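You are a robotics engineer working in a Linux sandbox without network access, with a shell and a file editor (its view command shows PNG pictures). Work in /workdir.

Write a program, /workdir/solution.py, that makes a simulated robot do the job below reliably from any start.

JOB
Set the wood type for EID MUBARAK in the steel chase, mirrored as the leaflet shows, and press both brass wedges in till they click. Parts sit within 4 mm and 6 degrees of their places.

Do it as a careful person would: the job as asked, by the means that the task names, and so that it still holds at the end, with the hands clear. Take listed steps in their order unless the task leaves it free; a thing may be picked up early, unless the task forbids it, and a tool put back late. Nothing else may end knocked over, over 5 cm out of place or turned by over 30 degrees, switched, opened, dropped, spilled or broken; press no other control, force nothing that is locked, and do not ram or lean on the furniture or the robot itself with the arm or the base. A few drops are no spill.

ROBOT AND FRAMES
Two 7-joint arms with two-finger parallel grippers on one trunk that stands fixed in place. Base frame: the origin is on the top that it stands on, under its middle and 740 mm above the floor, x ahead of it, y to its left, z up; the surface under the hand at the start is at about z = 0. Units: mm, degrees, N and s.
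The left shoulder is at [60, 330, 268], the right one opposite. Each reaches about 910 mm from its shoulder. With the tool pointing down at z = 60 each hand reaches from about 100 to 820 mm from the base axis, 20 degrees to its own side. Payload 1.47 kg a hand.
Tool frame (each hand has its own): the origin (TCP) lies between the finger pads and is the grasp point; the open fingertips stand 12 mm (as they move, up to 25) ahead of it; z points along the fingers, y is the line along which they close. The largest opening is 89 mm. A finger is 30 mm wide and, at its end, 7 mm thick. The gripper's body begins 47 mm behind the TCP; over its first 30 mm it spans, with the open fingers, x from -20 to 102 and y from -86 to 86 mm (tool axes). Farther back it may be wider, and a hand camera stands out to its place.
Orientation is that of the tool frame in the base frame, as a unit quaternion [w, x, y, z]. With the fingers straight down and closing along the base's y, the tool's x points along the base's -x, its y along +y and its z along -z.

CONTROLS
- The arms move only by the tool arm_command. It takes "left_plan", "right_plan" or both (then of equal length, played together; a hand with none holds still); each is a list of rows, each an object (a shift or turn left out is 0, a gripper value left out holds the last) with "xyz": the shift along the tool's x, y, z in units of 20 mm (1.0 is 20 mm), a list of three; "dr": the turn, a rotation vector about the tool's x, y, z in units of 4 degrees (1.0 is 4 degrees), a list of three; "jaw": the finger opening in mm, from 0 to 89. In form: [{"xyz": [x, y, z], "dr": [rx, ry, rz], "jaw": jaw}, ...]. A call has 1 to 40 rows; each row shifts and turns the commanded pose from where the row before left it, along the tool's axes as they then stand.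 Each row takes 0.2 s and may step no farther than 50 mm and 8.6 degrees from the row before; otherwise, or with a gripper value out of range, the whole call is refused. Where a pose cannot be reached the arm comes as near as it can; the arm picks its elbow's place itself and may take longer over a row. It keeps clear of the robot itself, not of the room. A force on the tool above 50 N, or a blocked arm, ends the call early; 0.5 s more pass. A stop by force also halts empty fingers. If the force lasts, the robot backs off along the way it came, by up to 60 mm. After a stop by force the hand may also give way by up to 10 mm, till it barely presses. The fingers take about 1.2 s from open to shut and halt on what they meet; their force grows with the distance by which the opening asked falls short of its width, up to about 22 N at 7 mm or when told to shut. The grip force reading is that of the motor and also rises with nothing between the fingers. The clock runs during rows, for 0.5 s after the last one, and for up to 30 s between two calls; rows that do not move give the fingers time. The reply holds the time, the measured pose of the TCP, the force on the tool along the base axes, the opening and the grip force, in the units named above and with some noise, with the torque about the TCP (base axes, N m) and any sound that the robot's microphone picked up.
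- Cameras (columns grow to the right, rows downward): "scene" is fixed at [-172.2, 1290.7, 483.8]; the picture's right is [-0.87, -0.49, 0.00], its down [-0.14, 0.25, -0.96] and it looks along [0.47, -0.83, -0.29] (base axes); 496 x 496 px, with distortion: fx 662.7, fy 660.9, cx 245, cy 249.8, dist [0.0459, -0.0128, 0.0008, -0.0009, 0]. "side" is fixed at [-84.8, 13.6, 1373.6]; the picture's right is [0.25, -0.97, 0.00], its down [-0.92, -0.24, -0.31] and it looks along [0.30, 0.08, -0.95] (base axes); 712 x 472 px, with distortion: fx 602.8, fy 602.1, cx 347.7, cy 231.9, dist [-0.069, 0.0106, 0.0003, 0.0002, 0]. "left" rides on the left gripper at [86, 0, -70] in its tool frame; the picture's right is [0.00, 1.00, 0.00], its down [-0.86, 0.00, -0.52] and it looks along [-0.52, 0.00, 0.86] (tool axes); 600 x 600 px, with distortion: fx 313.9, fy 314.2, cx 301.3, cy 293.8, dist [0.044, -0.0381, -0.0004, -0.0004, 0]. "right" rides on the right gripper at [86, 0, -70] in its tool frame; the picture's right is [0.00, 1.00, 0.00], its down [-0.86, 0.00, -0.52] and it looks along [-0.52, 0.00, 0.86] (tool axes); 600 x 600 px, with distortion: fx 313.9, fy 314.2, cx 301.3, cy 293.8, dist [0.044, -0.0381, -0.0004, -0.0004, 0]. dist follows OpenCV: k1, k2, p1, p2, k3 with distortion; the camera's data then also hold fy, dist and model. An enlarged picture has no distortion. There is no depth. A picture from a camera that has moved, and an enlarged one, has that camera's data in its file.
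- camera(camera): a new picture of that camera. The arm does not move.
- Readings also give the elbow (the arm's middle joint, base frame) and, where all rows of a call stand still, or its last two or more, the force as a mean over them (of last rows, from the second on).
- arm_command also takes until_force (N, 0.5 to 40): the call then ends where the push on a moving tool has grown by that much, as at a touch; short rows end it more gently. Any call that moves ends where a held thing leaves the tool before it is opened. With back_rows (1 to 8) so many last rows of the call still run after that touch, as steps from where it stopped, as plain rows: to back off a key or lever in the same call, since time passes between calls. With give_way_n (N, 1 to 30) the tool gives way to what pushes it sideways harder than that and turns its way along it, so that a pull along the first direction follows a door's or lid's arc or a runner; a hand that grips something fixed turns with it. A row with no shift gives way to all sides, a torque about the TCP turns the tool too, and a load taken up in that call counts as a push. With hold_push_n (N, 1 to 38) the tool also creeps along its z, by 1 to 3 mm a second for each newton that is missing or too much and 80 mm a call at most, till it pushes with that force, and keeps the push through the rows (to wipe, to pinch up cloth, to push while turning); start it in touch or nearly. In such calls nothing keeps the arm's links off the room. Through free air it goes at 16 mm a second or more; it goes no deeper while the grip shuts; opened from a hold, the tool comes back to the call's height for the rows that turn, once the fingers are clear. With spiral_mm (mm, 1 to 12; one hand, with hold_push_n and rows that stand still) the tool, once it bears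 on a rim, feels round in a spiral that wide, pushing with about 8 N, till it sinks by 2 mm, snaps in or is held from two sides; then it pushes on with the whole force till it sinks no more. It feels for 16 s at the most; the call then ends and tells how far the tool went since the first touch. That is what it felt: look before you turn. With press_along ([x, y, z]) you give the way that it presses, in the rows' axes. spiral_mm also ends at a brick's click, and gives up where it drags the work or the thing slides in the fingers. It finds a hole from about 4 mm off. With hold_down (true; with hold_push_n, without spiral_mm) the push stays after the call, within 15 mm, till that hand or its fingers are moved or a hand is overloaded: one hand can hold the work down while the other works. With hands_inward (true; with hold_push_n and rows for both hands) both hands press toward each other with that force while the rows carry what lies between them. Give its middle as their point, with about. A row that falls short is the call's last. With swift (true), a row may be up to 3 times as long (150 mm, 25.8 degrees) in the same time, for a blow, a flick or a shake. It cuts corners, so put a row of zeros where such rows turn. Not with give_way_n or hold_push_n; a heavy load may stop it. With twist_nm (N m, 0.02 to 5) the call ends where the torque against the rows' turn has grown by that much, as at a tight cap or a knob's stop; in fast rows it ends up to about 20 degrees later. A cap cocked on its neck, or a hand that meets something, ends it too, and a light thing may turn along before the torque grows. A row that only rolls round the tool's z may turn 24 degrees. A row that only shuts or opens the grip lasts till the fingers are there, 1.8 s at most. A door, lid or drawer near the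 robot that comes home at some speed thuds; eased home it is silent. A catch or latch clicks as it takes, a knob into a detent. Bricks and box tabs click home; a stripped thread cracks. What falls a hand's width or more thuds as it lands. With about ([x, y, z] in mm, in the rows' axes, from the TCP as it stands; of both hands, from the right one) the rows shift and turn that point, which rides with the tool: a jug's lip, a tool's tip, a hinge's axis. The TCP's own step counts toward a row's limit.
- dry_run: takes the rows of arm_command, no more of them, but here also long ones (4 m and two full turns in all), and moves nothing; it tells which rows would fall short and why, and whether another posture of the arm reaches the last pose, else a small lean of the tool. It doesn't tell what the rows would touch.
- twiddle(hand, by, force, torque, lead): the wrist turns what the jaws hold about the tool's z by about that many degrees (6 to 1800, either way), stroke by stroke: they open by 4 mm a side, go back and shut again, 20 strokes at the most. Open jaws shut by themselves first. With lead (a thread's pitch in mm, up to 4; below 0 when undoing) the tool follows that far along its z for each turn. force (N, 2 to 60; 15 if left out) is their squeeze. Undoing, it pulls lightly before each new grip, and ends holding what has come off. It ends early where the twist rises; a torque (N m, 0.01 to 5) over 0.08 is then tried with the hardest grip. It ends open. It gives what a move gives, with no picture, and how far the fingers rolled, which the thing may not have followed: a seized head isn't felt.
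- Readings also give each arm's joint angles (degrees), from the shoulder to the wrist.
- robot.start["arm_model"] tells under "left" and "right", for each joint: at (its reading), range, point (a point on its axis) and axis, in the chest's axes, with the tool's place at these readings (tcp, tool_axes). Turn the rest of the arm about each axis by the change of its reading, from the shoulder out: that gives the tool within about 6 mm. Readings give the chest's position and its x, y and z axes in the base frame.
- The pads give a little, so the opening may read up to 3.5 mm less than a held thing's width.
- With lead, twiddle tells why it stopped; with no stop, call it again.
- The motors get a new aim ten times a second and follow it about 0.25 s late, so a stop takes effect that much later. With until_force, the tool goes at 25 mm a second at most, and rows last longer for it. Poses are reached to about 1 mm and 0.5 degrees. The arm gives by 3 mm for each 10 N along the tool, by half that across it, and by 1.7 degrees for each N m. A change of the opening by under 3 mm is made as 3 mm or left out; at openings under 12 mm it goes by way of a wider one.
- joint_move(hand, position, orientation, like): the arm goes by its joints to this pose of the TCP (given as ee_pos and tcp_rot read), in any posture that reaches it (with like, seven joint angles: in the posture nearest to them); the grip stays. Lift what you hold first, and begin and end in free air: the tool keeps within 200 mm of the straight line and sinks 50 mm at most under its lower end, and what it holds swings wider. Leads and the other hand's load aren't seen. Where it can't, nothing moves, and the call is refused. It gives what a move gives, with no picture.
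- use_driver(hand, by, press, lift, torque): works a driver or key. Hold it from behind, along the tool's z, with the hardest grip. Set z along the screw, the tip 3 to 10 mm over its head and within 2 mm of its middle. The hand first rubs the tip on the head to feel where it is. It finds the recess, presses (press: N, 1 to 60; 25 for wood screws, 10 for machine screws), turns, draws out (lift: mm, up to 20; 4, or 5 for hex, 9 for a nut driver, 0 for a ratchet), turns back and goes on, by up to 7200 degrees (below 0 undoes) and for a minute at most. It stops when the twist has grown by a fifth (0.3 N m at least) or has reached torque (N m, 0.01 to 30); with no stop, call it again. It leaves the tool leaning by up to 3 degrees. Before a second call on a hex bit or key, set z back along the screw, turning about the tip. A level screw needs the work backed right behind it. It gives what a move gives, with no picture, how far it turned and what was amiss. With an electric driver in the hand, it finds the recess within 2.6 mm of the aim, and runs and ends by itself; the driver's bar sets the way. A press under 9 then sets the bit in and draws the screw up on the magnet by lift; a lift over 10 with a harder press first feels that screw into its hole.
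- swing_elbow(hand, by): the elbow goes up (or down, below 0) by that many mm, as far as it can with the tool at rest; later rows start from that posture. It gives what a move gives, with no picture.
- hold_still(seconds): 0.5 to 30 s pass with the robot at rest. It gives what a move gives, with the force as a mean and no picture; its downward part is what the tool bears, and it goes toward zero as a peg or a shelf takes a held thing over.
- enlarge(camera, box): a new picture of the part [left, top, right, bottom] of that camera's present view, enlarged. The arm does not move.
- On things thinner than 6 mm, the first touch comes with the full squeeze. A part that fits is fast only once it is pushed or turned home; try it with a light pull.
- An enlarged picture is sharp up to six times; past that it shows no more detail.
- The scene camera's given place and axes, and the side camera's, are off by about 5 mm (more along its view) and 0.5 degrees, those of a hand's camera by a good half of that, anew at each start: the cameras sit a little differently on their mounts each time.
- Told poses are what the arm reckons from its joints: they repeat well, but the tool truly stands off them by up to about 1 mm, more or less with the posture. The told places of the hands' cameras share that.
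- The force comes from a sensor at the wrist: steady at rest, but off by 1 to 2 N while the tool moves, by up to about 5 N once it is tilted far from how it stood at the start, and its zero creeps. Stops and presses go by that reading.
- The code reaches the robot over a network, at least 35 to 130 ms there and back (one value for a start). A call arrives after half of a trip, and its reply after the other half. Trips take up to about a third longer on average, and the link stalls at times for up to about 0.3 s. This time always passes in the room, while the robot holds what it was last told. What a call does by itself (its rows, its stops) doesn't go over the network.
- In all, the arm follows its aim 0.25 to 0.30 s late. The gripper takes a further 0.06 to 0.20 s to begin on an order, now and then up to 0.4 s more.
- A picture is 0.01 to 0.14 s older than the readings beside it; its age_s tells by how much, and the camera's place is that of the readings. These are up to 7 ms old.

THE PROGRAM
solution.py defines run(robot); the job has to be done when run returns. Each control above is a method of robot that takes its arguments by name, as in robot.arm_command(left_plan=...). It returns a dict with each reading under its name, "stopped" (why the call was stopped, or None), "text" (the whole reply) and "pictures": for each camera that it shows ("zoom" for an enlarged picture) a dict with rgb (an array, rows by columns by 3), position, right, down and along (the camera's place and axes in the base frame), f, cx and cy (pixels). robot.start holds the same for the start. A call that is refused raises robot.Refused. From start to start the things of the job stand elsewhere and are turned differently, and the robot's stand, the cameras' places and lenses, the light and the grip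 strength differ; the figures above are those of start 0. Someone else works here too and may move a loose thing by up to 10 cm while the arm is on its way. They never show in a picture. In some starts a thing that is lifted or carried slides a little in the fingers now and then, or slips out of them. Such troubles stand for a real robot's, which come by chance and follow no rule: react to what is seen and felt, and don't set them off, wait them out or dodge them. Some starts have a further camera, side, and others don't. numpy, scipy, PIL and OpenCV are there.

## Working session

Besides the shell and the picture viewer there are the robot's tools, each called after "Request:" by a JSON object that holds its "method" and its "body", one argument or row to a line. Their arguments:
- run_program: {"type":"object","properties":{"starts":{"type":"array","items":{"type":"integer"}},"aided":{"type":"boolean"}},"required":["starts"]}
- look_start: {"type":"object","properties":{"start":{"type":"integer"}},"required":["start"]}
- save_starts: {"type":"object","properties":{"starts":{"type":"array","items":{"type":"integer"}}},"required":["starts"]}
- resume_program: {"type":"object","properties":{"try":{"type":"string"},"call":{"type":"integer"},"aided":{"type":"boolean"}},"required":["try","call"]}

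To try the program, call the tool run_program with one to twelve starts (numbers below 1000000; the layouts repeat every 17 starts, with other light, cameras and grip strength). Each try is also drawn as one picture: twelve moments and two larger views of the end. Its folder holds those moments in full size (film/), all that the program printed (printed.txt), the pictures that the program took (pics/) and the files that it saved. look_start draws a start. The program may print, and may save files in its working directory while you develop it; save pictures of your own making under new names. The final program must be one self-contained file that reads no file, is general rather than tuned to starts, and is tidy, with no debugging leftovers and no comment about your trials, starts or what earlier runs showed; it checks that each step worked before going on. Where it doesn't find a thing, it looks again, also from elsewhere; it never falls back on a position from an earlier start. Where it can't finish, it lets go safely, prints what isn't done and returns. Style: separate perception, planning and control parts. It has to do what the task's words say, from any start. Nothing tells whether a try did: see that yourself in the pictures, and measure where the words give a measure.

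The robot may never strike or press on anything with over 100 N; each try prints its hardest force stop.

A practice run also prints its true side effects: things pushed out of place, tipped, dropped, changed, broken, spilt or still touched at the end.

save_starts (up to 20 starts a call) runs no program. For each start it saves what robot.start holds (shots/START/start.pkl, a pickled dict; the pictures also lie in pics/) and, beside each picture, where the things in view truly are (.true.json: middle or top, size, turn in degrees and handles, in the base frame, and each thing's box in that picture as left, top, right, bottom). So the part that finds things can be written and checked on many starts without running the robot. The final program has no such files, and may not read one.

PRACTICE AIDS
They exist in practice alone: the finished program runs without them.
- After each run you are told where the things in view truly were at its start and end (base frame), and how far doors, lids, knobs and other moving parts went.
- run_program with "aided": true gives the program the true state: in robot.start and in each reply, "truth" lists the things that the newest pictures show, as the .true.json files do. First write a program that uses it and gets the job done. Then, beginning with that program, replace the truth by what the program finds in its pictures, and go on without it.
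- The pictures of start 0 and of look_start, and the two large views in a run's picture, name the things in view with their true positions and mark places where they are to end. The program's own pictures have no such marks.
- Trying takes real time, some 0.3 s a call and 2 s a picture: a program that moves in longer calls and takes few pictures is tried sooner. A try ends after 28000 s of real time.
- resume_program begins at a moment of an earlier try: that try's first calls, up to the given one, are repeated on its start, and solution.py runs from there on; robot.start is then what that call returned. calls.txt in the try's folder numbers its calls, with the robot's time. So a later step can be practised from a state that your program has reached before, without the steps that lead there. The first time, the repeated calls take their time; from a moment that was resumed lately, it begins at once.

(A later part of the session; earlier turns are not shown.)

```bash
cd /workdir && cat src/21_space.py src/22_steps.py
```

```text
# ---- Free space, and ways through it ----

JOINT_SPEED = 46.0
WALL_BEHIND_LEAFLET = 190.0


def between(start, end, step=25.0, long_way=False):
    """Poses from the start (left out) to the end, on a straight line."""
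    twist = turn_vector(end @ inverse(start))
    half = np.radians(np.linalg.norm(twist)) / 2
    yaw = 2 * np.degrees(np.arctan2(np.sin(half) * unit(twist)[2], np.cos(half)))
    lean = turn_vector(turn(Z, -yaw) @ end @ inverse(start))
    yaw -= 360 * np.sign(yaw) * long_way
    count = int(np.ceil(max(distance(start, end) / step, np.hypot(yaw, np.linalg.norm(lean)) / 8, 1e-3)))
    parts = np.arange(1, count + 1) / count
    poses = np.repeat(start[None], count, 0)
    poses[:, :3, :3] = spin(Z, parts * yaw) @ spin(lean, parts) @ start[:3, :3]
    poses[:, :3, 3] += np.outer(parts, end[:3, 3] - start[:3, 3])
    return poses


def ball_gaps(balls, others):
    apart = np.sqrt(np.maximum(np.sum(balls[..., :, None, :3] ** 2, -1) + np.sum(others[..., None, :, :3] ** 2, -1)
                               - 2 * balls[..., :3] @ others[..., :3].swapaxes(-1, -2), 0))
    return (apart - balls[..., :, None, 3] - others[..., None, :, 3]).min((-1, -2))


def backdrop(leaflet):
    """Boxes for the leaflet on its stand and for the wall behind it, each with the gap to keep."""
    width, height = LEAFLET_SIZE
    sheet = leaflet @ turn(X, -LEAFLET_LEAN) @ shift(0, 60, height / 2)
    wall = leaflet @ shift(0, WALL_BEHIND_LEAFLET + 1000, 0)
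    return [(Box(sheet, np.array([width / 2, 60, height / 2])), 9.0), (Box(wall, np.array([4000, 1000, 4000])), 25.0)]


class Space:
    """The room that one arm has. Its measures tell the slack in mm; below zero something is too near."""

    def __init__(self, arm, tall, low, balls, opening=FULL_OPENING, load=None):
        self.arm, self.tall, self.low, self.balls = arm, tall, low, balls
        self.hand = np.vstack([BODY_BALLS, finger_balls(opening)])
        self.load = None if load is None else np.pad(corners(load), ((0, 0), (0, 1)))

    def hand_slack(self, poses, loaded=False):
        hand = np.vstack([self.hand, self.load]) if loaded and self.load is not None else self.hand
        balls = placed_balls(poses, hand)
        centres, radii = balls[..., :3], balls[..., 3]
        bulky = np.minimum(radii, 4)
        slack = centres[..., 2] - radii - bulky - 2
        for box, gap in self.tall:
            slack = np.minimum(slack, box_distance(box, centres) - radii - gap)
        near = centres[..., 2] - radii < 60
        if near.any():
            points, margins, least = centres[near], radii[near] + bulky[near] + 1, slack[near]
            around = Box(shift(*(points.max(0) + points.min(0)) / 2), np.ptp(points, axis=0) / 2 + 60)
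            for box in self.low:
                if box_distance(around, box.pose[:3, 3]) < np.linalg.norm(box.half):
                    least = np.minimum(least, box_distance(box, points) - margins)
            slack[near] = least
        return np.minimum(slack.min(-1), ball_gaps(balls, np.vstack([self.balls, self.arm.column])) - 6)

    def arm_slack(self, postures):
        balls = self.arm.balls(postures)
        centres, radii = balls[..., :3], balls[..., 3]
        slack = centres[..., 2] - radii - 45
        for box, gap in self.tall:
            slack = np.minimum(slack, box_distance(box, centres) - radii - gap - 12)
        outer = np.concatenate([placed_balls(self.arm.forward(postures)[0], BODY_BALLS), balls[..., -4:, :]], -2)
        return np.min([slack.min(-1), ball_gaps(balls, self.balls) - 10, ball_gaps(outer, balls[..., :4, :]) + 5,
                       ball_gaps(balls[..., -6:, :], self.arm.column)], 0)

    def slack(self, postures):
        return np.minimum(self.arm_slack(postures), self.hand_slack(self.arm.forward(postures)[0], True))

    def stances(self, pose, onward=(), most=14):
        """Postures at a pose from which the arm can also go on through the onward poses, with those that
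        it ends in and the costs."""
        postures = self.arm.postures(pose)
        costs = self.arm.discomfort(postures) if len(postures) else np.zeros(0)
        if len(postures):
            costs[self.arm_slack(postures) < 0] = np.inf
        chosen = []
        while len(chosen) < most and costs.min(initial=np.inf) < 25:
            chosen.append(postures[costs.argmin()])
            costs[np.abs(postures - chosen[-1]).max(1) < 18] = np.inf
        if not chosen:
            return np.zeros((0, 7)), np.zeros((0, 7)), np.zeros(0)
        way, through = self.arm.follow(np.array(chosen), [pose, *onward])
        through &= self.arm_slack(way).min(1) > 0
        first, last = way[through, 0], way[through, -1]
        return first, last, (self.arm.discomfort(way[:, 0]) + self.arm.discomfort(way[:, -1]))[through] / 2

    def can_follow(self, posture, poses):
        way, through = self.arm.follow(posture[None], poses)
        return through[0] and self.arm_slack(way).min() > min(-5, self.arm_slack(posture) - 5)

    def level_route(self, posture, start, goal, onward):
        """Tool poses that lead to the goal without a change of posture, and leave the arm able to go on."""
        least = min(4, self.hand_slack(np.array([start, goal]), True).min() - 1)
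        outward = unit(((start + goal)[:3, 3] / 2 - self.arm.shoulder) * (1, 1, 0))
        routes = []
        for long_way in (False, True)[:1 + (angle_between(start, goal) > 70)]:
            for bulge in (0 * Z, 30 * Z, 60 * X, 70 * outward, -60 * X + 30 * Z, 130 * X, 150 * outward, 110 * Z):
                poses = between(start, goal, 34, long_way)
                poses[:, :3, 3] += np.outer(np.sin(np.pi * np.arange(1, len(poses) + 1) / len(poses)), bulge)
                if len(poses) * 14 < np.linalg.norm(bulge) or self.hand_slack(poses, True).min() < least:
                    continue
                way, through = self.arm.follow(posture[None], [*poses, *onward])
                if through[0] and self.arm_slack(way).min() > min(0, self.arm_slack(posture) - 2):
                    routes.append((0.2 * len(poses) + self.arm.discomfort(way[0, -1]), poses))
                    break
        return min(routes, key=lambda route: route[0], default=(np.inf, None))

    def tool_way(self, start, end):
        """Tool poses that take the arm from one posture to about another as a joint move would, or None."""
        parts = np.linspace(0, 1, int(np.abs(end - start).max() / 5) + 2)[1:]
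        poses = self.arm.forward(start + np.outer(parts, end - start))[0]
        way, through = self.arm.follow(start[None], poses)
        is_like = through[0] and np.abs(way[0, -1] - end).max() < 35
        return poses if is_like and self.can_follow(start, poses) else None

    def joint_way_is_free(self, start, end, least):
        parts = np.linspace(0, 1, int(np.abs(end - start).max() / 4) + 3)
        postures = start + np.outer(parts, end - start)
        places = self.arm.forward(postures)[0][:, :3, 3]
        way = unit(places[-1] - places[0])
        astray = places - places[0] - np.outer(np.clip((places - places[0]) @ way, 0, (places[-1] - places[0]) @ way), way)
        if np.linalg.norm(astray, axis=1).max() > 170 or places[:, 2].min() < min(places[[0, -1], 2]) - 35:
            return False
        from_ends = np.minimum(parts, 1 - parts) * np.abs(end - start).max()
        return bool(np.all(self.slack(postures) > least + np.minimum(0.5 * from_ends, 14)))

    def joint_route(self, start, goal, avoid=()):
        """Postures to pass by joint moves on the way to the goal, itself the last; None if none are found."""
        nodes = [start, goal]
        for posture in (start, goal):
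            pose = self.arm.forward(posture)[0]
            outward = unit((pose[:3, 3] - self.arm.shoulder) * (1, 1, 0))
            for offset in (90 * Z, 180 * Z, 120 * Z + 80 * X, 120 * Z - 80 * X, 60 * Z + 110 * outward):
                way, through = self.arm.follow(posture[None], between(pose, shift(*offset) @ pose, 40))
                nodes += list(way[through, -1])
        for part in (0, 0.25, 0.5, 0.75, 1):
            middle = start + part * (goal - start)
            tucked = np.array([middle[0], -25, 0, 120, 0, 85, middle[6]])
            nodes += [middle + share * (tucked - middle) for share in (0, 0.35, 1) if share or 0 < part < 1]
        chance = np.random.default_rng(len(avoid))
        nodes += list(start + chance.uniform(0, 1, (24, 1)) * (goal - start) + chance.normal(0, 25, (24, 7)))
        nodes = np.array(nodes)
        slack = self.slack(nodes)
        if slack[1] < -8:
            return None
        least = min(slack[0] - 1, slack[1] - 1, 0)
        nodes = nodes[(np.arange(len(nodes)) < 2) | (slack > least + 8) & (self.arm.spare(nodes) > 8)]
        times = np.abs(nodes[:, None] - nodes).max(-1) / JOINT_SPEED + 1
        queue, reached = [(0.0, 0.0, [0])], set()
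        while queue:
            _, spent, route = heapq.heappop(queue)
            last, ends = route[-1], nodes[route[-2:]]
            if last in reached or len(route) > 1 and (
                    any(np.abs(ends - refused).max() < 8 for refused in avoid) or not self.joint_way_is_free(*ends, least)):
                continue
            if last == 1:
                return nodes[route[1:]]
            reached.add(last)
            for k in set(range(len(nodes))) - reached:
                heapq.heappush(queue, (spent + times[last, k] + times[k, 1] * (k != 1), spent + times[last, k], route + [k]))
        return None


# ---- Grasps, and the steps that bring a part to its place ----

SIDES = ("left", "right")
DOWNWARD = np.diag([-1.0, 1.0, -1.0, 1.0])
HOVER, LIFT, CLEAR_HEIGHT, SIDE_GAP = 72.0, 44.0, 64.0, 3.5
Grasp = namedtuple("Grasp", "pose width opening")
Step = namedtuple("Step", "cost side grasp goal final posture key")


def lean_of(poses):
    return np.degrees(np.arccos(np.clip(-poses[..., 2, 2], -1, 1)))


def grasps_across(kind, axis, heading, flip):
    """Tool poses in a part's frame that close across one of its axes and come from one heading round that
    axis, with their costs. They differ in how deep and how far aside they hold it."""
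    half = HALF[kind]
    closing, above = np.eye(3)[axis], np.eye(3)[1 if axis == 2 else 2]
    ahead = -apply(turn(closing, heading), above)
    across = closing * (-1 if flip else 1)
    axes = np.column_stack([np.cross(across, ahead), across, ahead])
    usual = 13 - half[2]
    depth, aside = grid(usual + np.array([0, 2, 4.5, 7]), np.arange(-12, 12.1, 1.0)).reshape(-1, 2).T
    tips = np.outer(aside, axes[:, 0]) - np.outer(depth, ahead)
    face = grid(*[np.arange(0.75 - h, h, 1.5) if k != axis else [0] for k, h in enumerate(half)]).reshape(-1, 3)
    face = face[face[:, 2] < half[2] - RELIEF * (kind != "wedge")]
    on_pad = (face - tips[:, None]) @ axes
    area = np.sum((np.abs(on_pad[..., 0]) < FINGER_HALF_WIDTH) & (on_pad[..., 2] < 0), 1) * 1.5 ** 2
    poses = np.repeat(pose_of(axes=axes)[None], len(tips), 0)
    poses[:, :3, 3] = tips - tip_reach(2 * half[axis]) * ahead
    costs = 0.1 * np.abs(aside) + 0.4 * (depth - usual) + 100 / np.maximum(area, 1)
    return poses[area > 55], costs[area > 55]


def approach_of(tool):
    """The poses from the grasp back to where the hand hovers and looks."""
    return between(tool, tool @ shift(z=-HOVER))


def lift_of(tool, height=LIFT):
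    return between(tool, shift(z=height) @ tool)


def entry_of(kind, goal):
    """Where a part goes down into its slot, before it is slid home."""
    return goal @ shift(x=0.7 if kind == "wedge" else -SIDE_GAP)


class Planner:
    """Chooses what the arms do, from what the scene holds and where the arms are."""

    def __init__(self, start, scene, postures):
        self.arms = {side: Arm(start, side) for side in SIDES}
        self.scene, self.postures = scene, postures
        self.rests = {}

    def robot_balls(self, side, posture):
        arm = self.arms[side]
        hand = np.vstack([BODY_BALLS, [(0, y, z, 32) for y in (-50, 0, 50) for z in (-5, -45)]])
        return np.vstack([arm.column, arm.balls(posture), placed_balls(arm.forward(posture)[0], hand)])

    def space(self, side, opening=FULL_OPENING, without=None, load=None, beside_parked=False):
        other = SIDES[1 - SIDES.index(side)]
        posture = self.parking(other) if beside_parked else self.postures[other]
        return Space(self.arms[side], backdrop(self.scene.leaflet), self.scene.boxes(without),
                     np.vstack([MAST_BALLS, self.robot_balls(other, posture)]), opening, load)

    def parking(self, side):
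        """A folded posture that faces away from the work as far as the wall allows."""
        now = self.postures[side]
        if side not in self.rests:
            space = Space(self.arms[side], backdrop(self.scene.leaflet), [], MAST_BALLS)
            postures = np.array([(-heading, -25, 0, 125, 0, 80, 0) for heading in (80, 60, 100, 120)]
                                + [(-heading, -60, 0, 125, 0, 105, 0) for heading in (40, 20, 0, -20)], float)
            postures[:, 6] = np.clip(now[6], -140, 140)
            self.rests[side] = next((posture for posture in postures[space.slack(postures) > 25]
                                     if space.joint_route(now, posture) is not None), now)
        return np.r_[self.rests[side][:6], np.clip(now[6], -140, 140)]

    def is_parked(self, side):
        return np.abs(self.postures[side] - self.parking(side))[:6].max() < 15

    def effort(self, side, postures):
        """About how long it takes until this arm is in each of the postures."""
        other = SIDES[1 - SIDES.index(side)]
        return np.abs(postures - self.postures[side]).max(-1) / JOINT_SPEED + 4 * (not self.is_parked(other))

    def look(self, poses, sides=SIDES, costs=None):
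        """The side and posture that take a hand most easily to one of the poses, with the pose's index."""
        options = []
        for side in sides:
            space = self.space(side, beside_parked=True)
            for k in np.flatnonzero(space.hand_slack(np.array(poses)) > 12):
                postures, _, discomfort = space.stances(poses[k], most=6)
                totals = discomfort + self.effort(side, postures) + (0 if costs is None else costs[k])
                options += [(total, side, posture, k) for total, posture in zip(totals, postures)]
        return [option[1:] for option in sorted(options, key=lambda option: option[0])]

    def holds(self, part, axes, rest):
        """The ways to hold a part that suit both how it lies and how it is to rest, the cheapest first."""
        found = []
        for axis, heading in itertools.product(axes, range(0, 360, 15)):
            ahead = -apply(turn(np.eye(3)[axis], heading), np.eye(3)[1 if axis == 2 else 2])
            leans = [np.degrees(np.arccos(np.clip(-pose[2, :3] @ ahead, -1, 1))) for pose in (part.pose, rest)]
            if max(leans) < 62 and min(leans) < 47:
                found += [((leans[0] / 22) ** 2 + (leans[1] / 22) ** 2, (axis, heading, flip)) for flip in (0, 1)]
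        return sorted(found)

    def steps(self, part, goals, final, axes, refused):
        """Steps that take a part to one of the goals in one go. The goals share their way up."""
        found = []
        for lean_cost, hold in self.holds(part, axes, goals[0]):
            if lean_cost > min((step.cost for step in found), default=np.inf) - 4:
                break
            poses, costs = grasps_across(part.kind, *hold)
            width = 2 * HALF[part.kind][hold[0]]
            for side in SIDES:
                if len(poses) and (side, hold, final) not in refused:
                    found += self.steps_with(side, part, poses, costs + lean_cost, width, goals, final, hold)
        return sorted(found, key=lambda step: step.cost)

    def steps_with(self, side, part, poses, costs, width, goals, final, hold):
        if distance(part.pose, shift(*self.arms[side].shoulder)) > 900:
            return []
        wide, narrow, shut = (self.space(side, width + room, part, beside_parked=True) for room in (13, 7, 0))
        slacks = [space.hand_slack(part.pose @ poses) for space in (wide, narrow)]
        roomy = slacks[0] > np.minimum(slacks[1] - 1, 2)
        slack = np.minimum(np.where(roomy, *slacks), shut.hand_slack(part.pose @ poses) + 1)
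        costs = np.where(slack > 0, costs + 0.4 * np.maximum(3 - slack, 0) + 1.0 * ~roomy, np.inf)
        steps, picks = [], {}
        for rank, goal in enumerate(goals):
            if len(steps) >= 3 or not np.isfinite(costs.min()):
                break
            slack = np.minimum(shut.hand_slack(goal @ poses), narrow.hand_slack(goal @ poses))
            totals = np.where(slack > (0 if final else 1), costs + 0.8 * np.maximum(0.8 - slack, 0), np.inf)
            k = totals.argmin()
            if not np.isfinite(totals[k]):
                continue
            pick, put = part.pose @ poses[k], goal @ poses[k]
            if k not in picks:
                free = narrow.hand_slack(np.vstack([approach_of(pick), lift_of(pick)])).min() > 0
                picks[k] = narrow.stances(pick, approach_of(pick)) if free else ([], [], [])
            low, high, pick_costs = picks[k]
            if not len(low):
                break
            there, _, put_costs = narrow.stances(put, lift_of(put, LIFT + 20))
            if len(there) and narrow.hand_slack(lift_of(put)).min() > 0:
                onward = (np.abs(low[:, None] - there).max(-1) / 30 + put_costs).min(1)
                total = totals[k] + pick_costs + self.effort(side, high) + onward + 0.05 * rank
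                grasp = Grasp(poses[k], width, width + (13 if roomy[k] else 7))
                steps.append(Step(total.min(), side, grasp, goal, final, high[total.argmin()], (side, hold, final)))
        return steps

    def spots(self, part):
        """Free places on the table between the things, the handiest first."""
        places = TABLE[::2, ::2].reshape(-1, 3)
        places = places[self.scene.is_on_table(places)]
        room = np.min([box_distance(box, places) for box in self.scene.boxes(part) + [backdrop(self.scene.leaflet)[0][0]]]
                      + [np.linalg.norm(places, axis=1) - 110]
                      + [np.linalg.norm((places - bump)[:, :2], axis=1) - 50 for bump in self.scene.bumps], 0)
        chase = self.scene.chase[:3, 3]
        awkward = [np.abs(np.linalg.norm((p - arm.shoulder)[..., :2], axis=-1) - 400).clip(100) / 100
                   for p in (places, chase) for arm in self.arms.values()]
        costs = (np.minimum(awkward[0] + awkward[2], awkward[1] + awkward[3]) * 2 - np.minimum(room, 80) / 20
                 + np.linalg.norm(places - chase, axis=1) / 250 + np.linalg.norm(places - part.pose[:3, 3], axis=1) / 400)
        costs[room < np.linalg.norm(HALF[part.kind][:2]) + 10] = np.inf
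        chosen = []
        while len(chosen) < 8 and costs.min(initial=np.inf) < np.inf:
            chosen.append(places[costs.argmin()])
            costs[np.linalg.norm(places - chosen[-1], axis=1) < 60] = np.inf
        return chosen

    def put_downs(self, part, up, spot, yaws, refused):
        """Steps that put a part down on a spot with one of its axes upward."""
        rest = level(part.pose, up)
        axes = [k for k in (1, 0, 2) if not up[k] and abs(part.pose[2, k]) < 0.6]
        goals = [shift(*spot[:2], np.abs(up) @ HALF[part.kind]) @ turn(Z, yaw) @ rest for yaw in yaws]
        return self.steps(part, goals, False, axes, refused)

    def choices(self, part, goal, refused, spots, may_move):
        """Steps toward a goal: the last one, then such that turn the part the right way up, then such
        that only move it. Each comes with the cost of the whole way."""
        for step in self.steps(part, [goal], True, [1], refused)[:1]:
            yield step.cost, step
        ups = [] if part.pose[2, 2] > 0.7 else [Z] if part.pose[2, 2] > -0.5 else [X, -X, Y, -Y]
        for spot, up in itertools.product(spots, ups):
            for step in self.put_downs(part, up, spot, (0, 40, -40, 80, -80, 120, -120, 160, -160), refused)[:2]:
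                yield step.cost + self.onward_cost(part, step.goal, goal), step
        for spot, yaw in itertools.product(spots[:4] if may_move else [], range(0, 360, 45)):
            if yaw or np.linalg.norm((spot - part.pose[:3, 3])[:2]) > 30:
                for step in self.put_downs(part, upper_axis(part.pose), spot, [yaw], refused)[:1]:
                    yield step.cost + self.onward_cost(part, step.goal, goal) + 6, step

    def onward_cost(self, part, pose, goal):
        real, part.pose = part.pose, pose
        costs = (cost for cost, _ in self.choices(part, goal, (), [pose[:3, 3]], False))
        cost = next((cost for cost in costs if cost < np.inf), np.inf if pose[2, 2] > -0.5 else 200)
        part.pose = real
        return cost

    def next_step(self, part, goal, refused=()):
        """The first step of a good way that brings a part to its goal, or None."""
        best, good_enough = (np.inf, None), np.interp(part.pose[2, 2], (-1, 0, 1), (62, 34, 24))
        for cost, step in self.choices(part, goal, refused, self.spots(part), True):
            best = min(best, (cost, step), key=lambda choice: choice[0])
            good_enough += 1
            if best[0] < good_enough:
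                break
        return best[1]

    def clearing(self, part, refused):
        """A step that puts a part on a free spot, or None."""
        steps = (step for spot, yaw in itertools.product(self.spots(part), (0, 45, -45, 90, -90))
                 for step in self.put_downs(part, upper_axis(part.pose), spot, [yaw], refused))
        return next(steps, None)

    def next_move(self, part, goal, refused):
        """The part to move next, which may be one in the way, and its step or None."""
        scene = self.scene
        other = scene.in_the_way(part, entry_of(part.kind, goal), -1.2, scene.parts)
        if other is None:
            step = self.next_step(part, goal, refused)
            other = scene.in_the_way(part, part.pose, 25, [loose for loose in scene.parts if loose.slot is None])
            if step is not None or other is None:
                return part, step
        return other, self.clearing(other, refused)

    def pressing(self, wedge):
        """Ways to touch a wedge's top with shut fingertips, the best first: the side, the posture above, the pose."""
        top = apply(wedge.pose, HALF["wedge"] * Z)
        options = []
        for side, flip, lean in itertools.product(SIDES, (0, 180), (0, 10, -10, 28, -28)):
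            axes = flat(0, 0, 0, yaw_of(self.scene.chase)) @ turn(Y, lean) @ turn(Z, flip) @ DOWNWARD
            edge = turn(Z, flip)[:3, :3] @ X * FINGER_HALF_WIDTH * (1 if lean >= 0 else -1)
            aside = apply(turn(Z, yaw_of(self.scene.chase)), X * (0 if lean else HALF["wedge"][0] - 2.5))
            touch = shift(*top + aside) @ axes @ shift(edge[0], 0, -tip_reach(0))
            space = self.space(side, 0, wedge, beside_parked=True)
            if space.hand_slack(touch[None])[0] > -0.5:
                _, postures, costs = space.stances(touch, lift_of(touch, CLEAR_HEIGHT))
                costs = costs + self.effort(side, postures) + (lean / 5) ** 2
                options += [(cost, side, posture, touch) for cost, posture in zip(costs, postures)]
        return [option[1:] for option in sorted(options, key=lambda option: option[0])]


def looking(eye, heading, slant, mount):
    """The tool pose that puts a hand's camera at the eye, looking down with a slant toward a heading."""
    axes = turn(Z, heading) @ DOWNWARD @ turn(Y, np.degrees(np.arctan2(-mount[0, 2], mount[2, 2])) - slant)
    return shift(*eye) @ axes @ shift(*-mount[:3, 3])


def survey_poses(unseen, height, mount, tried):
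    """Tool poses from which a hand's camera sees much that is unseen, and costs for seeing less."""
    offsets = grid(*[np.arange(-50, 51) * TABLE_STEP] * 2, [0])[:, :, 0]
    options = []
    for heading in range(0, 360, 45):
        ahead, aside, _ = np.moveaxis(apply(turn(Z, -heading), offsets), -1, 0) / (height - 20)
        view = (ahead > -0.38) & (ahead < 0.55) & (np.abs(aside) < 0.72 + 0.25 * ahead)
        gains = cv2.filter2D(unseen.astype(np.float32), -1, view.astype(np.float32), borderType=cv2.BORDER_CONSTANT)
        options += [(gain, place, heading) for gain, place in zip(gains[::11, ::11].ravel(), TABLE[::11, ::11].reshape(-1, 3))]
    options = sorted((option for option in options if option[0] > 0.01 * unseen.sum() + 1), key=lambda option: -option[0])
    options = options[:30] + options[30:300:9]
    poses = [(looking(place + height * Z, heading, 17, mount), 16 * (1 - gain / options[0][0])) for gain, place, heading in options]
    poses = [(pose, cost) for pose, cost in poses
             if all(distance(pose, old) > 100 or angle_between(pose, old) > 60 for old in tried)]
    return [pose for pose, _ in poses], [cost for _, cost in poses]


def slanted_views(place, headings, slants, mount, tried, apart):
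    """Tool poses from which a hand's camera looks at a place, apart from those tried, and their costs.
    The headings and slants of its line of sight come with costs of their own."""
    views = []
    for (heading, askew), (slant, cost), roll in itertools.product(headings, slants, (0, 90, -90)):
        eye = place + 215 * apply(turn(Z, heading) @ turn(Y, -slant), Z)
        tool = looking(eye, heading + roll, 20 if roll else slant + 6, mount)
        if all(np.linalg.norm(eye - old) > apart for old in tried):
            views.append((tool, askew + cost + abs(roll) / 45))
    return [tool for tool, _ in views], [cost for _, cost in views]
```

```bash
cd /workdir && cat src/30_control.py; sed -n 1,250p src/40_job.py
```

```text
# ======================================================================================
# Control
# ======================================================================================

class Hands:
    """The two arms with their grippers and cameras. Moves give the reason for a stop, or None."""

    def __init__(self, robot):
        self.robot = robot
        self.postures, self.sounds = {}, []
        self.note(robot.start, at_rest=True)
        self.aims = {side: self.tool(side) for side in SIDES}
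        self.lenses = {side: robot.start["pictures"][side] for side in SIDES}
        self.told_mounts = {side: inverse(self.tool(side)) @ Picture.told_pose(self.lenses[side]) for side in SIDES}
        self.mounts = dict(self.told_mounts)

    def note(self, reply, at_rest=False):
        self.reply, self.at_rest = reply, at_rest
        self.postures.update({side: np.array(reply[side + "_joint angles"]) for side in SIDES})
        if reply.get("heard"):
            self.sounds.append(str(reply["heard"]))
        return reply.get("stopped")

    def tool(self, side):
        quaternion = np.roll(self.reply[side + "_tcp_rot"], -1)
        return pose_of(self.reply[side + "_ee_pos"], Rotation.from_quat(quaternion).as_matrix())

    def opening(self, side):
        return self.reply[side + "_opening"]

    def holds(self, side, width):
        return -4.5 < self.opening(side) - width < 2.5

    def calibrate(self, side, shots):
        """Finds the camera's true place on its hand from the open fingers in its pictures."""
        pictures = [Picture(shot, self.told_mounts[side]) for shot in shots]
        found = fit(pictures, finger_rims(), np.eye(4), (4, 4, 4, 0.02, 0.02, 0.02), 6.0)
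        if share(found) > 0.7:
            self.mounts[side] = shift(*-found.pose[:3, 3]) @ self.told_mounts[side]
        return share(found) > 0.7

    def come_to_rest(self):
        if not self.at_rest:
            self.note(self.robot.hold_still(seconds=0.6), at_rest=True)

    def shoot(self, camera):
        self.come_to_rest()
        return self.robot.camera(camera=camera)["pictures"][camera]

    def as_picture(self, side, shot):
        tool = self.tool(side)
        return Picture(shot, tool @ self.mounts[side], hand_boxes(tool, self.opening(side)))

    def picture(self, side, middle=None, radius=None):
        """A picture from a hand's camera: all that it sees, or enlarged to this radius round a point."""
        if middle is None:
            return self.as_picture(side, self.shoot(side))
        self.come_to_rest()
        view = Picture(self.lenses[side], self.tool(side) @ self.mounts[side])
        half = int(np.clip(radius / view.pixel_size(middle), 50, view.size.min() / 2))
        column, row = np.clip(view.project(middle), half, view.size - half).astype(int).tolist()
        reply = self.robot.enlarge(camera=side, box=[column - half, row - half, column + half, row + half])
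        return self.as_picture(side, reply["pictures"]["zoom"])

    def rows(self, side, poses):
        rows, last = [], self.aims[side]
        for pose in poses:
            for stage in between(last, pose, 45):
                change, last = inverse(last) @ stage, stage
                rows.append({"xyz": (change[:3, 3] / 20).tolist(), "dr": (turn_vector(change) / 4).tolist()})
        return rows

    def can_follow(self, side, poses):
        reply = self.robot.dry_run(**{side + "_plan": self.rows(side, poses)[:40]})
        return not any("fall short" in key for key in reply)

    def follow(self, side, poses, jaw=None, until_force=None):
        rows = self.rows(side, poses)
        if jaw is not None:
            rows[0]["jaw"] = float(jaw)
        options = {} if until_force is None else {"until_force": until_force}
        stop = None
        while rows and not stop:
            stop = self.note(self.robot.arm_command(**{side + "_plan": rows[:40]}, **options))
            rows = rows[40:]
        tool = self.tool(side)
        if stop or distance(tool, poses[-1]) > 3 or angle_between(tool, poses[-1]) > 2.5:
            self.aims[side] = tool
            return stop or "fell short"
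        self.aims[side] = poses[-1]
        return None

    def joint_move(self, side, pose, posture):
        quaternion = np.roll(Rotation.from_matrix(pose[:3, :3]).as_quat(), 1)
        try:
            stop = self.note(self.robot.joint_move(hand=side, position=pose[:3, 3].tolist(),
                                                   orientation=quaternion.tolist(), like=posture.tolist()))
        except self.robot.Refused:
            return "refused"
        arrived = not stop and distance(self.tool(side), pose) < 3
        self.aims[side] = pose if arrived else self.tool(side)
        return None if arrived else stop or "fell short"

    def set_jaw(self, side, opening):
        return self.note(self.robot.arm_command(**{side + "_plan": [{"jaw": float(np.clip(opening, 0, FULL_OPENING))}]}))


# ======================================================================================
# The job
# ======================================================================================

TOUCH_FORCE, EASING_FORCE, PRESS_FORCES = 6.0, 14.0, (30.0, 39.0)
RELEASE_ROOM = 8.0
# Where the hand aims beside a part's place, along and across the slot, after it was blocked so many times.
ASIDE = ((0, 0), (0, 0), (-1.5, 0.8), (1.5, -0.8), (-1.5, -0.8), (1.5, 0.8))
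ALL_ROUND = [(heading, 0) for heading in range(0, 360, 45)]


class CannotFinish(Exception):
    pass


class Job:
    def __init__(self, robot):
        self.start = robot.start
        self.hands = Hands(robot)
        self.scene = Scene()
        self.planner = Planner(robot.start, self.scene, self.hands.postures)
        self.clicked, self.doubted, self.in_view = [], [], []

    # ---- Getting about ----

    def travel(self, side, posture, pose=None, load=None):
        """Takes an arm to a posture by joint moves, or by rows where those are refused; tells whether it did."""
        hands, avoid = self.hands, []
        for _ in range(10):
            space = self.planner.space(side, hands.opening(side), load=load)
            route = space.joint_route(hands.postures[side], posture, avoid)
            if route is None:
                return False
            for via in route:
                before, last = hands.postures[side], np.array_equal(via, posture)
                aim = pose if last and pose is not None else space.arm.forward(via)[0]
                stop = hands.joint_move(side, aim, via)
                if stop == "refused":
                    poses = space.tool_way(before, via)
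                    if poses is None or not hands.can_follow(side, poses):
                        avoid.append(np.array([before, via]))
                        break
                    stop = hands.follow(side, [*poses[:-1], aim])
                if stop or last:
                    return not stop
                if np.abs(hands.postures[side] - via).max() > 10:
                    break
        return False

    def park(self, side):
        return self.planner.is_parked(side) or self.travel(side, self.planner.parking(side))

    def reach(self, side, posture, pose):
        """Brings an empty hand to a pose, with the other arm out of its way."""
        self.park(SIDES[1 - SIDES.index(side)])
        if np.abs(self.hands.postures[side] - posture).max() < 20:
            poses = between(self.hands.aims[side], pose)
            if self.planner.space(side, self.hands.opening(side)).hand_slack(poses).min() > 3:
                if not self.hands.follow(side, poses):
                    return True
        return self.travel(side, posture, pose)

    def reach_any(self, poses, costs=None, sides=SIDES):
        """Brings a hand to one of the poses; gives its side and the pose's index, or None."""
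        for side, posture, k in self.planner.look(poses, sides, costs)[:4]:
            if self.reach(side, posture, poses[k]):
                return side, k
        return None

    def carry(self, side, part, above, put):
        """Takes a held part to the pose above its place, level where the arm can."""
        hands, width = self.hands, self.hands.opening(side)
        load = body(part.kind, inverse(hands.aims[side]) @ part.pose)
        space = self.planner.space(side, width, load=load)
        cost, poses = space.level_route(hands.postures[side], hands.aims[side], above, between(above, put))
        if cost < 20 and hands.can_follow(side, [*poses, put]):
            arrived = not hands.follow(side, poses)
        else:
            higher = shift(z=25) @ above
            _, postures, costs = space.stances(put, between(put, higher))
            costs = costs + self.planner.effort(side, postures)
            arrived = not hands.follow(side, lift_of(hands.aims[side], 25)) and any(
                hands.holds(side, width) and self.travel(side, postures[k], higher, load) for k in np.argsort(costs)[:3])
            arrived = arrived and not hands.follow(side, [above])
        part.pose = hands.aims[side] @ load.pose
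        return arrived

    # ---- Looking ----

    def well_seen(self, picture, steepest=50.0):
        balls = [np.vstack([arm.column, arm.balls(self.hands.postures[side])]) for side, arm in self.planner.arms.items()]
        balls += [b for side in SIDES for b in [placed_balls(self.hands.tool(side), BODY_BALLS)]
                  if np.linalg.norm(b[:, :3] - picture.eye, axis=1).min() > 30]
        return self.scene.well_seen(picture, np.vstack([MAST_BALLS, *balls]), steepest)

    def inspect(self, side, place, radius=85.0):
        """Takes a sharp picture round a place and brings the scene up to date with it."""
        scene, picture = self.scene, self.hands.picture(side, place, radius)
        sees_chase = scene.follow_chase(picture)
        self.in_view = scene.take_in(picture, self.well_seen(picture, 62))
        for part in self.in_view:
            if sees_chase and part.slot and part not in self.clicked and not scene.sits(part, part.slot):
                part.slot = None
        return picture

    def looks_at(self, place, radius, headings, slants, most, apart):
        """Inspects a place from one side after another, and yields the pictures."""
        tried = []
        while len(tried) < most:
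            poses, costs = slanted_views(place, headings, slants, self.hands.mounts["left"], tried, apart)
            choice = self.reach_any(poses, costs) if poses else None
            if choice is None:
                return
            picture = self.inspect(choice[0], place, radius)
            tried.append(picture.eye)
            yield picture

    def scan(self, side, picture):
        """Looks closer at what may be unknown parts in a wide picture; gives the cells that it covers."""
        scene, mask = self.scene, self.well_seen(picture)
        scene.follow_chase(picture, search=True)
        left, misses = mask.copy(), 0
        while misses < 2 and not scene.is_complete():
            spots = scene.unknown_spots(picture, left)
            if not spots:
                break
            count, place = len(scene.parts), spots[0][1]
            self.inspect(side, place)
            left &= np.linalg.norm((TABLE - place)[..., :2], axis=-1) > 30
            misses += len(scene.parts) <= count
        return mask

    def search(self, unseen, found, height, pictures=None):
        """Looks over the table from a height, where most is unseen, until something is found."""
        unseen, tried = unseen.copy(), []
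        enough = 0.015 * unseen.sum()
        while not found() and unseen.sum() > enough and len(tried) < 12:
            poses, costs = survey_poses(unseen, height, self.hands.mounts["left"], tried)
            choice = self.reach_any(poses, costs) if poses else None
            if choice is None:
                break
            tried.append(poses[choice[1]])
            picture = self.hands.picture(choice[0])
            unseen[self.scan(choice[0], picture)] = 0
            if pictures is not None:
                pictures.append(picture)
        return found()

    def likely_cells(self, near=None):
        """Weights for where on the table to look first: round a place, else before the leaflet."""
        reach = np.min([np.linalg.norm((TABLE - arm.shoulder)[..., :2], axis=-1) for arm in self.planner.arms.values()], 0)
        cells = self.scene.open_table() & (reach > 75) & (reach < 800) & (np.linalg.norm(TABLE, axis=-1) > 80)
        if near is not None:
            return cells * (np.linalg.norm((TABLE - near)[..., :2], axis=-1) < 150) * 1.0
        x, y, _ = np.moveaxis(apply(inverse(self.scene.leaflet), TABLE), -1, 0)
        return cells * (TABLE[..., 0] > 60) * (np.abs(x) < 470) * (y > -470) * (y < 130) * 1.0

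    def find_leaflet(self):
        """Calibrates the hands' cameras and finds the leaflet, raising and tilting the hands if need be."""
        hands, shots = self.hands, self.start["pictures"]
        fixed = [Picture(shot) for name, shot in shots.items() if name not in SIDES]
        taken = {side: [shots[side]] for side in SIDES}
        pictures = []
        for tilt, yaw in ((0, 0), (22, 0), (0, 35), (0, -70)):
            for side in SIDES:
                if tilt or yaw:
                    aim = hands.aims[side]
                    hands.follow(side, [shift(z=2 * tilt) @ shift(*aim[:3, 3]) @ turn(Z, yaw) @ pose_of(axes=aim[:3, :3]) @ turn(Y, -tilt)])
                    taken[side].append(hands.shoot(side))
                hands.calibrate(side, taken[side])
                pictures.append(hands.as_picture(side, taken[side][-1]))
            self.scene.leaflet = find_leaflet(fixed + pictures)
            if self.scene.leaflet is not None:
                return pictures
        raise CannotFinish("the leaflet was not found")

    def survey(self):
        scene = self.scene
        pictures = self.find_leaflet()
        unseen = self.likely_cells()
        for side, picture in zip(SIDES, pictures[-2:]):
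            unseen[self.scan(side, picture)] = 0
        self.search(unseen, lambda: False, 370, pictures)
        self.find(lambda: scene.chase is not None, "the chase")
        pose, matches = refine_leaflet(pictures, scene.leaflet)
        if matches.max() > 0.5:
            scene.leaflet = pose
        scene.boards = find_boards(pictures, scene.open_table() & ~scene.over_chase(TABLE, 4))

    def find(self, found, name, near=None):
        """Searches near a place first, then all over the table and from lower down."""
        if near is not None and self.search(self.likely_cells(near), found, 260):
            return
        for height in (330, 250):
            if self.search(self.likely_cells(), found, height):
                return
        raise CannotFinish(name + " was not found")

    def find_parts(self, kind):
        """Finds what is lacking of a kind. Where one was last seen, it may also lean or lie on its side."""
        scene, near = self.scene, self.scene.last_seen.get(kind)
        if near is not None:
            for picture in self.looks_at(near * (1, 1, 0) + 15 * Z, 125, ALL_ROUND, ((40, 0), (25, 3)), 6, 110):
                if scene.lacks(kind) and kind != "wedge":
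                    scene.find_tumbled(picture, kind, near, 108)
                if not scene.lacks(kind):
                    return
        self.find(lambda: not scene.lacks(kind), "the " + kind, near)

    def study_wedge(self, wedge):
        """Looks along a wedge's length until it is sure which end is the tapered one."""
        length = np.degrees(np.arctan2(wedge.pose[1, 1], wedge.pose[0, 1]))
        headings = [(length + end + askew, abs(askew) / 12) for end in (0, 180) for askew in (0, 25, -25)]
        for picture in self.looks_at(wedge.pose[:3, 3], 55, headings, ((38, 0), (28, 1)), 3, 70):
            if wedge in self.scene.parts:
                self.scene.find_taper(picture, wedge)
            if wedge.sure or wedge not in self.scene.parts:
                return

    def check(self, slots):
        """Looks at the blocks in these slots from above; tells whether they all sit. Those that are in
        none of several views are given up."""
        unseen = [part for part in self.scene.parts if part.kind != "wedge" and any(part.slot is slot for slot in slots)]
        middle = np.mean([part.pose[:3, 3] for part in unseen], 0)
        for _ in self.looks_at(middle, 125, ALL_ROUND, ((12, 0), (28, 2)), 4, 70):
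            unseen = [part for part in unseen if part in self.scene.parts and part not in self.in_view]
            if not unseen:
                break
        for part in unseen:
            self.scene.forget(part)
        return all(self.scene.in_slot(slot) for slot in slots)

    # ---- Moving a part ----

    def pick(self, part, step):
        """Looks at a part from above it, grips and lifts it. Gives None when it holds it, else what was amiss."""
        hands, side, grasp = self.hands, step.side, step.grasp
        expected = part.pose
        if not self.reach(side, step.posture, approach_of(expected @ grasp.pose)[-1]):
            return "unreachable"
        self.inspect(side, expected[:3, 3])
        if part not in self.scene.parts or distance(part.pose, expected) > 9 or angle_between(part.pose, expected) > 9:
            return "elsewhere"
        pick = part.pose @ grasp.pose
        way_in = np.array([*approach_of(pick)[-2::-1], pick])
        if self.planner.space(side, grasp.opening, part).hand_slack(way_in).min() < -0.8:
            return "elsewhere"
        if not hands.can_follow(side, [*way_in, *lift_of(pick)]):
```

```bash
cd /workdir && sed -n 250,490p src/40_job.py
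```

```text
        if not hands.can_follow(side, [*way_in, *lift_of(pick)]):
            return "unreachable"
        if abs(hands.opening(side) - grasp.opening) > 2:
            hands.set_jaw(side, grasp.opening)
        hands.follow(side, way_in, until_force=TOUCH_FORCE)
        amiss = "missed"
        if distance(hands.tool(side), pick) < 2.5:
            hands.set_jaw(side, grasp.width - 10)
            if hands.holds(side, grasp.width):
                height = max(LIFT + CHASE_FLOOR - lowest(part.kind, part.pose), 20)
                gently = TOUCH_FORCE if self.scene.over_chase(pick[:3, 3], 10) else None
                hands.follow(side, lift_of(hands.aims[side], height), until_force=gently)
                if hands.tool(side)[2, 3] > pick[2, 3] + 5 or not hands.holds(side, grasp.width):
                    part.pose, part.held, part.slot = hands.aims[side] @ inverse(grasp.pose), True, None
                    return None
                amiss = "fast"
            hands.set_jaw(side, grasp.opening)
        hands.follow(side, approach_of(hands.aims[side]))
        return amiss

    def put(self, part, step):
        """Takes a held part to the step's goal and lowers it there; tells whether it stands there."""
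        hands, scene, side = self.hands, self.scene, step.side
        in_hand, goal_in_chase = inverse(step.grasp.pose), inverse(scene.chase) @ step.goal
        blocked = 0

        def entry():
            pose = entry_of(part.kind, scene.chase @ goal_in_chase) @ shift(*ASIDE[blocked]) if step.final else step.goal
            return pose @ inverse(in_hand)

        for _ in range(len(ASIDE)):
            if not hands.holds(side, step.grasp.width) or not self.carry(side, part, shift(z=LIFT) @ entry(), entry()):
                return False
            picture = hands.picture(side)
            tool = hands.tool(side)
            part.pose = tool @ in_hand
            if step.final and part.kind == "wedge" and part not in self.doubted and hangs_upside_down(picture, part.pose, tool):
                part.sure = False
                self.doubted.append(part)
                return False
            if scene.follow_held(picture, part, tool):
                in_hand = inverse(tool) @ part.pose
            part.pose = hands.aims[side] @ in_hand
            if step.final and not scene.follow_chase(picture, search=True) and not self.find_chase_holding(side, part):
                return False
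            above = shift(z=LIFT) @ entry()
            if distance(above, hands.aims[side]) < 10 and angle_between(above, hands.aims[side]) < 12:
                stands = self.lower(part, step, entry())
                if stands or not step.final or not hands.holds(side, step.grasp.width):
                    return stands
                blocked += 1
        return False

    def lower(self, part, step, entry):
        """Lowers a held part by feel, eases it past the slot's rim, and slides a block to its neighbour.
        Tells whether it got down; if not, it is raised again."""
        hands, side, is_wedge = self.hands, step.side, part.kind == "wedge"
        in_hand = inverse(hands.aims[side]) @ part.pose
        allowed = 11 if not step.final else 5.5 if is_wedge else 2.5
        near, bottom = shift(z=LIFT - 8) @ entry, shift(z=1.0 if step.final else -1.0) @ entry
        hands.follow(side, [near, *between(near, bottom, 3)], until_force=TOUCH_FORCE)
        short = hands.tool(side)[2, 3] - entry[2, 3]
        for _ in range(3 * step.final):
            if allowed <= short < CHASE_TOP - CHASE_FLOOR + 2:
                bottom = shift(z=(3 if is_wedge else 1) - short) @ hands.aims[side]
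                hands.follow(side, between(hands.aims[side], bottom, 0.7), until_force=EASING_FORCE)
                short = hands.tool(side)[2, 3] - entry[2, 3]
        if not step.final and short > 4:
            self.scene.bumps.append(step.goal[:3, 3])
        is_down = short < allowed and hands.holds(side, step.grasp.width)
        if not is_down:
            hands.follow(side, lift_of(hands.aims[side], max(LIFT - short, 1)))
        elif step.final and not is_wedge:
            slid = shift(*self.scene.chase[:3, 0] * (SIDE_GAP + 0.3)) @ bottom
            hands.follow(side, between(hands.aims[side], slid, 1.5), until_force=TOUCH_FORCE)
        part.pose = hands.aims[side] @ in_hand
        return is_down

    def find_chase_holding(self, side, part):
        """Looks for the chase from higher up, with a part in the hand."""
        hands = self.hands
        in_hand = inverse(hands.aims[side]) @ part.pose
        for _ in range(2):
            higher = lift_of(hands.aims[side], 90)
            if not self.planner.space(side).can_follow(hands.postures[side], higher) or hands.follow(side, higher):
                return False
            part.pose = hands.aims[side] @ in_hand
            if self.scene.follow_chase(hands.picture(side), search=True):
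                return True
        return False

    def put_aside(self, part, step):
        """Brings a held part over a free spot, if it can, and lowers it as it hangs."""
        hands, side = self.hands, step.side
        in_hand, up = inverse(hands.aims[side]) @ part.pose, upper_axis(part.pose)
        for spot in self.planner.spots(part):
            put = shift(*spot[:2], np.abs(up) @ HALF[part.kind]) @ level(part.pose, up) @ inverse(in_hand)
            if not hands.holds(side, step.grasp.width):
                return
            is_free = self.planner.space(side, step.grasp.opening).hand_slack(put[None])[0] > 0
            if is_free and self.carry(side, part, shift(z=LIFT) @ put, put):
                break
        self.set_down(side, part)

    def set_down(self, side, part):
        """Lowers a held part straight down until it touches."""
        start = self.hands.aims[side]
        bottom = shift(z=-1.5 - lowest(part.kind, part.pose)) @ start
        self.hands.follow(side, between(start, bottom, 5), until_force=TOUCH_FORCE)
        part.pose = self.hands.aims[side] @ inverse(start) @ part.pose

    def release(self, side, part):
        part.held, part.felt = False, True
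        self.hands.set_jaw(side, max(self.hands.opening(side), 20) + RELEASE_ROOM)
        self.hands.follow(side, lift_of(self.hands.aims[side], CLEAR_HEIGHT))

    def take_step(self, part, step):
        """Carries out a step and looks at where the part is then. Gives what was amiss, or None."""
        amiss = self.pick(part, step)
        if amiss:
            return amiss
        if not self.put(part, step):
            amiss = "unreachable"
            self.put_aside(part, step)
        if not self.hands.holds(step.side, step.grasp.width):
            amiss = "lost"
            self.scene.forget(part)
        self.release(step.side, part)
        self.inspect(step.side, part.pose[:3, 3] * (1, 1, 0) + 15 * Z, 110)
        return amiss

    # ---- Filling the chase ----

    def fill(self, slot):
        """Brings a part of the slot's kind into it."""
        scene, failed, looked_again = self.scene, [], False
        for _ in range(24):
            if scene.lacks(slot.kind):
                self.find_parts(slot.kind)
            goal = scene.chase @ slot.pose
            part = min(scene.loose(slot.kind), key=lambda loose: distance(loose.pose, goal))
            if scene.sits(part, slot):
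                part.slot = slot
                return
            if not part.sure:
                self.study_wedge(part)
                if part not in scene.parts:
                    continue
            moved, step = self.planner.next_move(part, goal, [key for key in failed if failed.count(key) > 1])
            if moved in self.clicked or step is None and looked_again:
                break
            if step is None:
                failed, looked_again, moved.felt = [], True, False
                next(self.looks_at(moved.pose[:3, 3], 85, ALL_ROUND, ((12, 0), (28, 2)), 1, 0), None)
                continue
            amiss = self.take_step(moved, step)
            if amiss in (None, "lost"):
                failed, looked_again = [], False
            else:
                failed += [step.key] * (2 if amiss == "unreachable" else 1)
                moved.felt &= amiss != "missed"
        raise CannotFinish("the " + slot.kind + " could not be set")

    def press(self, wedge):
        """Presses a wedge home with the shut fingertips; tells whether it clicked."""
        hands = self.hands
        for force in PRESS_FORCES:
            for side, posture, touch in self.planner.pressing(wedge)[:3]:
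                above, near, heard = shift(z=CLEAR_HEIGHT) @ touch, shift(z=5) @ touch, len(hands.sounds)
                hands.set_jaw(side, 0)
                if not self.reach(side, posture, above):
                    continue
                if not hands.follow(side, between(above, near), until_force=TOUCH_FORCE):
                    hands.follow(side, between(near, shift(z=-4 - 0.3 * force) @ touch, 1), until_force=force)
                hands.follow(side, [above], jaw=47)
                if any(word in sound for sound in hands.sounds[heard:] for word in ("snap", "click")):
                    return True
                self.inspect(side, wedge.pose[:3, 3], 110)
                break
            if wedge.slot is None:
                break
        return False

    def is_fast(self, wedge):
        """Tries with a light pull whether a wedge that did not click is fast. If not, it is taken out."""
        step = self.planner.clearing(wedge, ())
        if step is not None and self.take_step(wedge, step) == "fast":
            return True
        wedge.sure = False
        return False

    def set_line(self, line):
        """Sets a line's blocks in their order, checks them, and locks them with a wedge."""
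        scene, slots = self.scene, [slot for slot in SLOTS if slot.line is line]
        for _ in range(3 * len(slots)):
            empty = [slot for slot in slots if scene.in_slot(slot) is None]
            if not empty:
                wedge = scene.in_slot(slots[-1])
                if self.press(wedge) or wedge.slot and self.is_fast(wedge):
                    self.clicked.append(wedge)
                    return
            elif empty[0].kind != "wedge" or self.check(slots[:-1]):
                self.fill(empty[0])
        raise CannotFinish("a line could not be locked")

    def run(self):
        self.survey()
        for line in LINES:
            self.set_line(line)
        if not self.check(SLOTS):
            raise CannotFinish("not all blocks were seen in their places at the end")

    def let_go(self):
        """Sets down what a hand still holds, and takes the hands up and clear."""
        hands = self.hands
        for part in [part for part in self.scene.parts if part.held]:
            side = min(SIDES, key=lambda side: distance(hands.aims[side], part.pose))
            self.set_down(side, part)
            self.release(side, part)
        for side in SIDES:
            if hands.aims[side][2, 3] < 140:
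                hands.follow(side, lift_of(hands.aims[side], 150 - hands.aims[side][2, 3]), until_force=20)

    def report(self):
        missing = ", ".join(slot.kind for slot in SLOTS if self.scene.in_slot(slot) is None) or "nothing"
        return "not in its place: %s; wedges pressed home: %d of %d" % (missing, len(self.clicked), len(LINES))


def run(robot):
    job = Job(robot)
    try:
        job.run()
        print("Done: the type is set and both wedges are pressed home.")
    except (CannotFinish, robot.Refused) as reason:
        print("Not finished: %s (%s)." % (reason, job.report()))
    finally:
        job.let_go()
```

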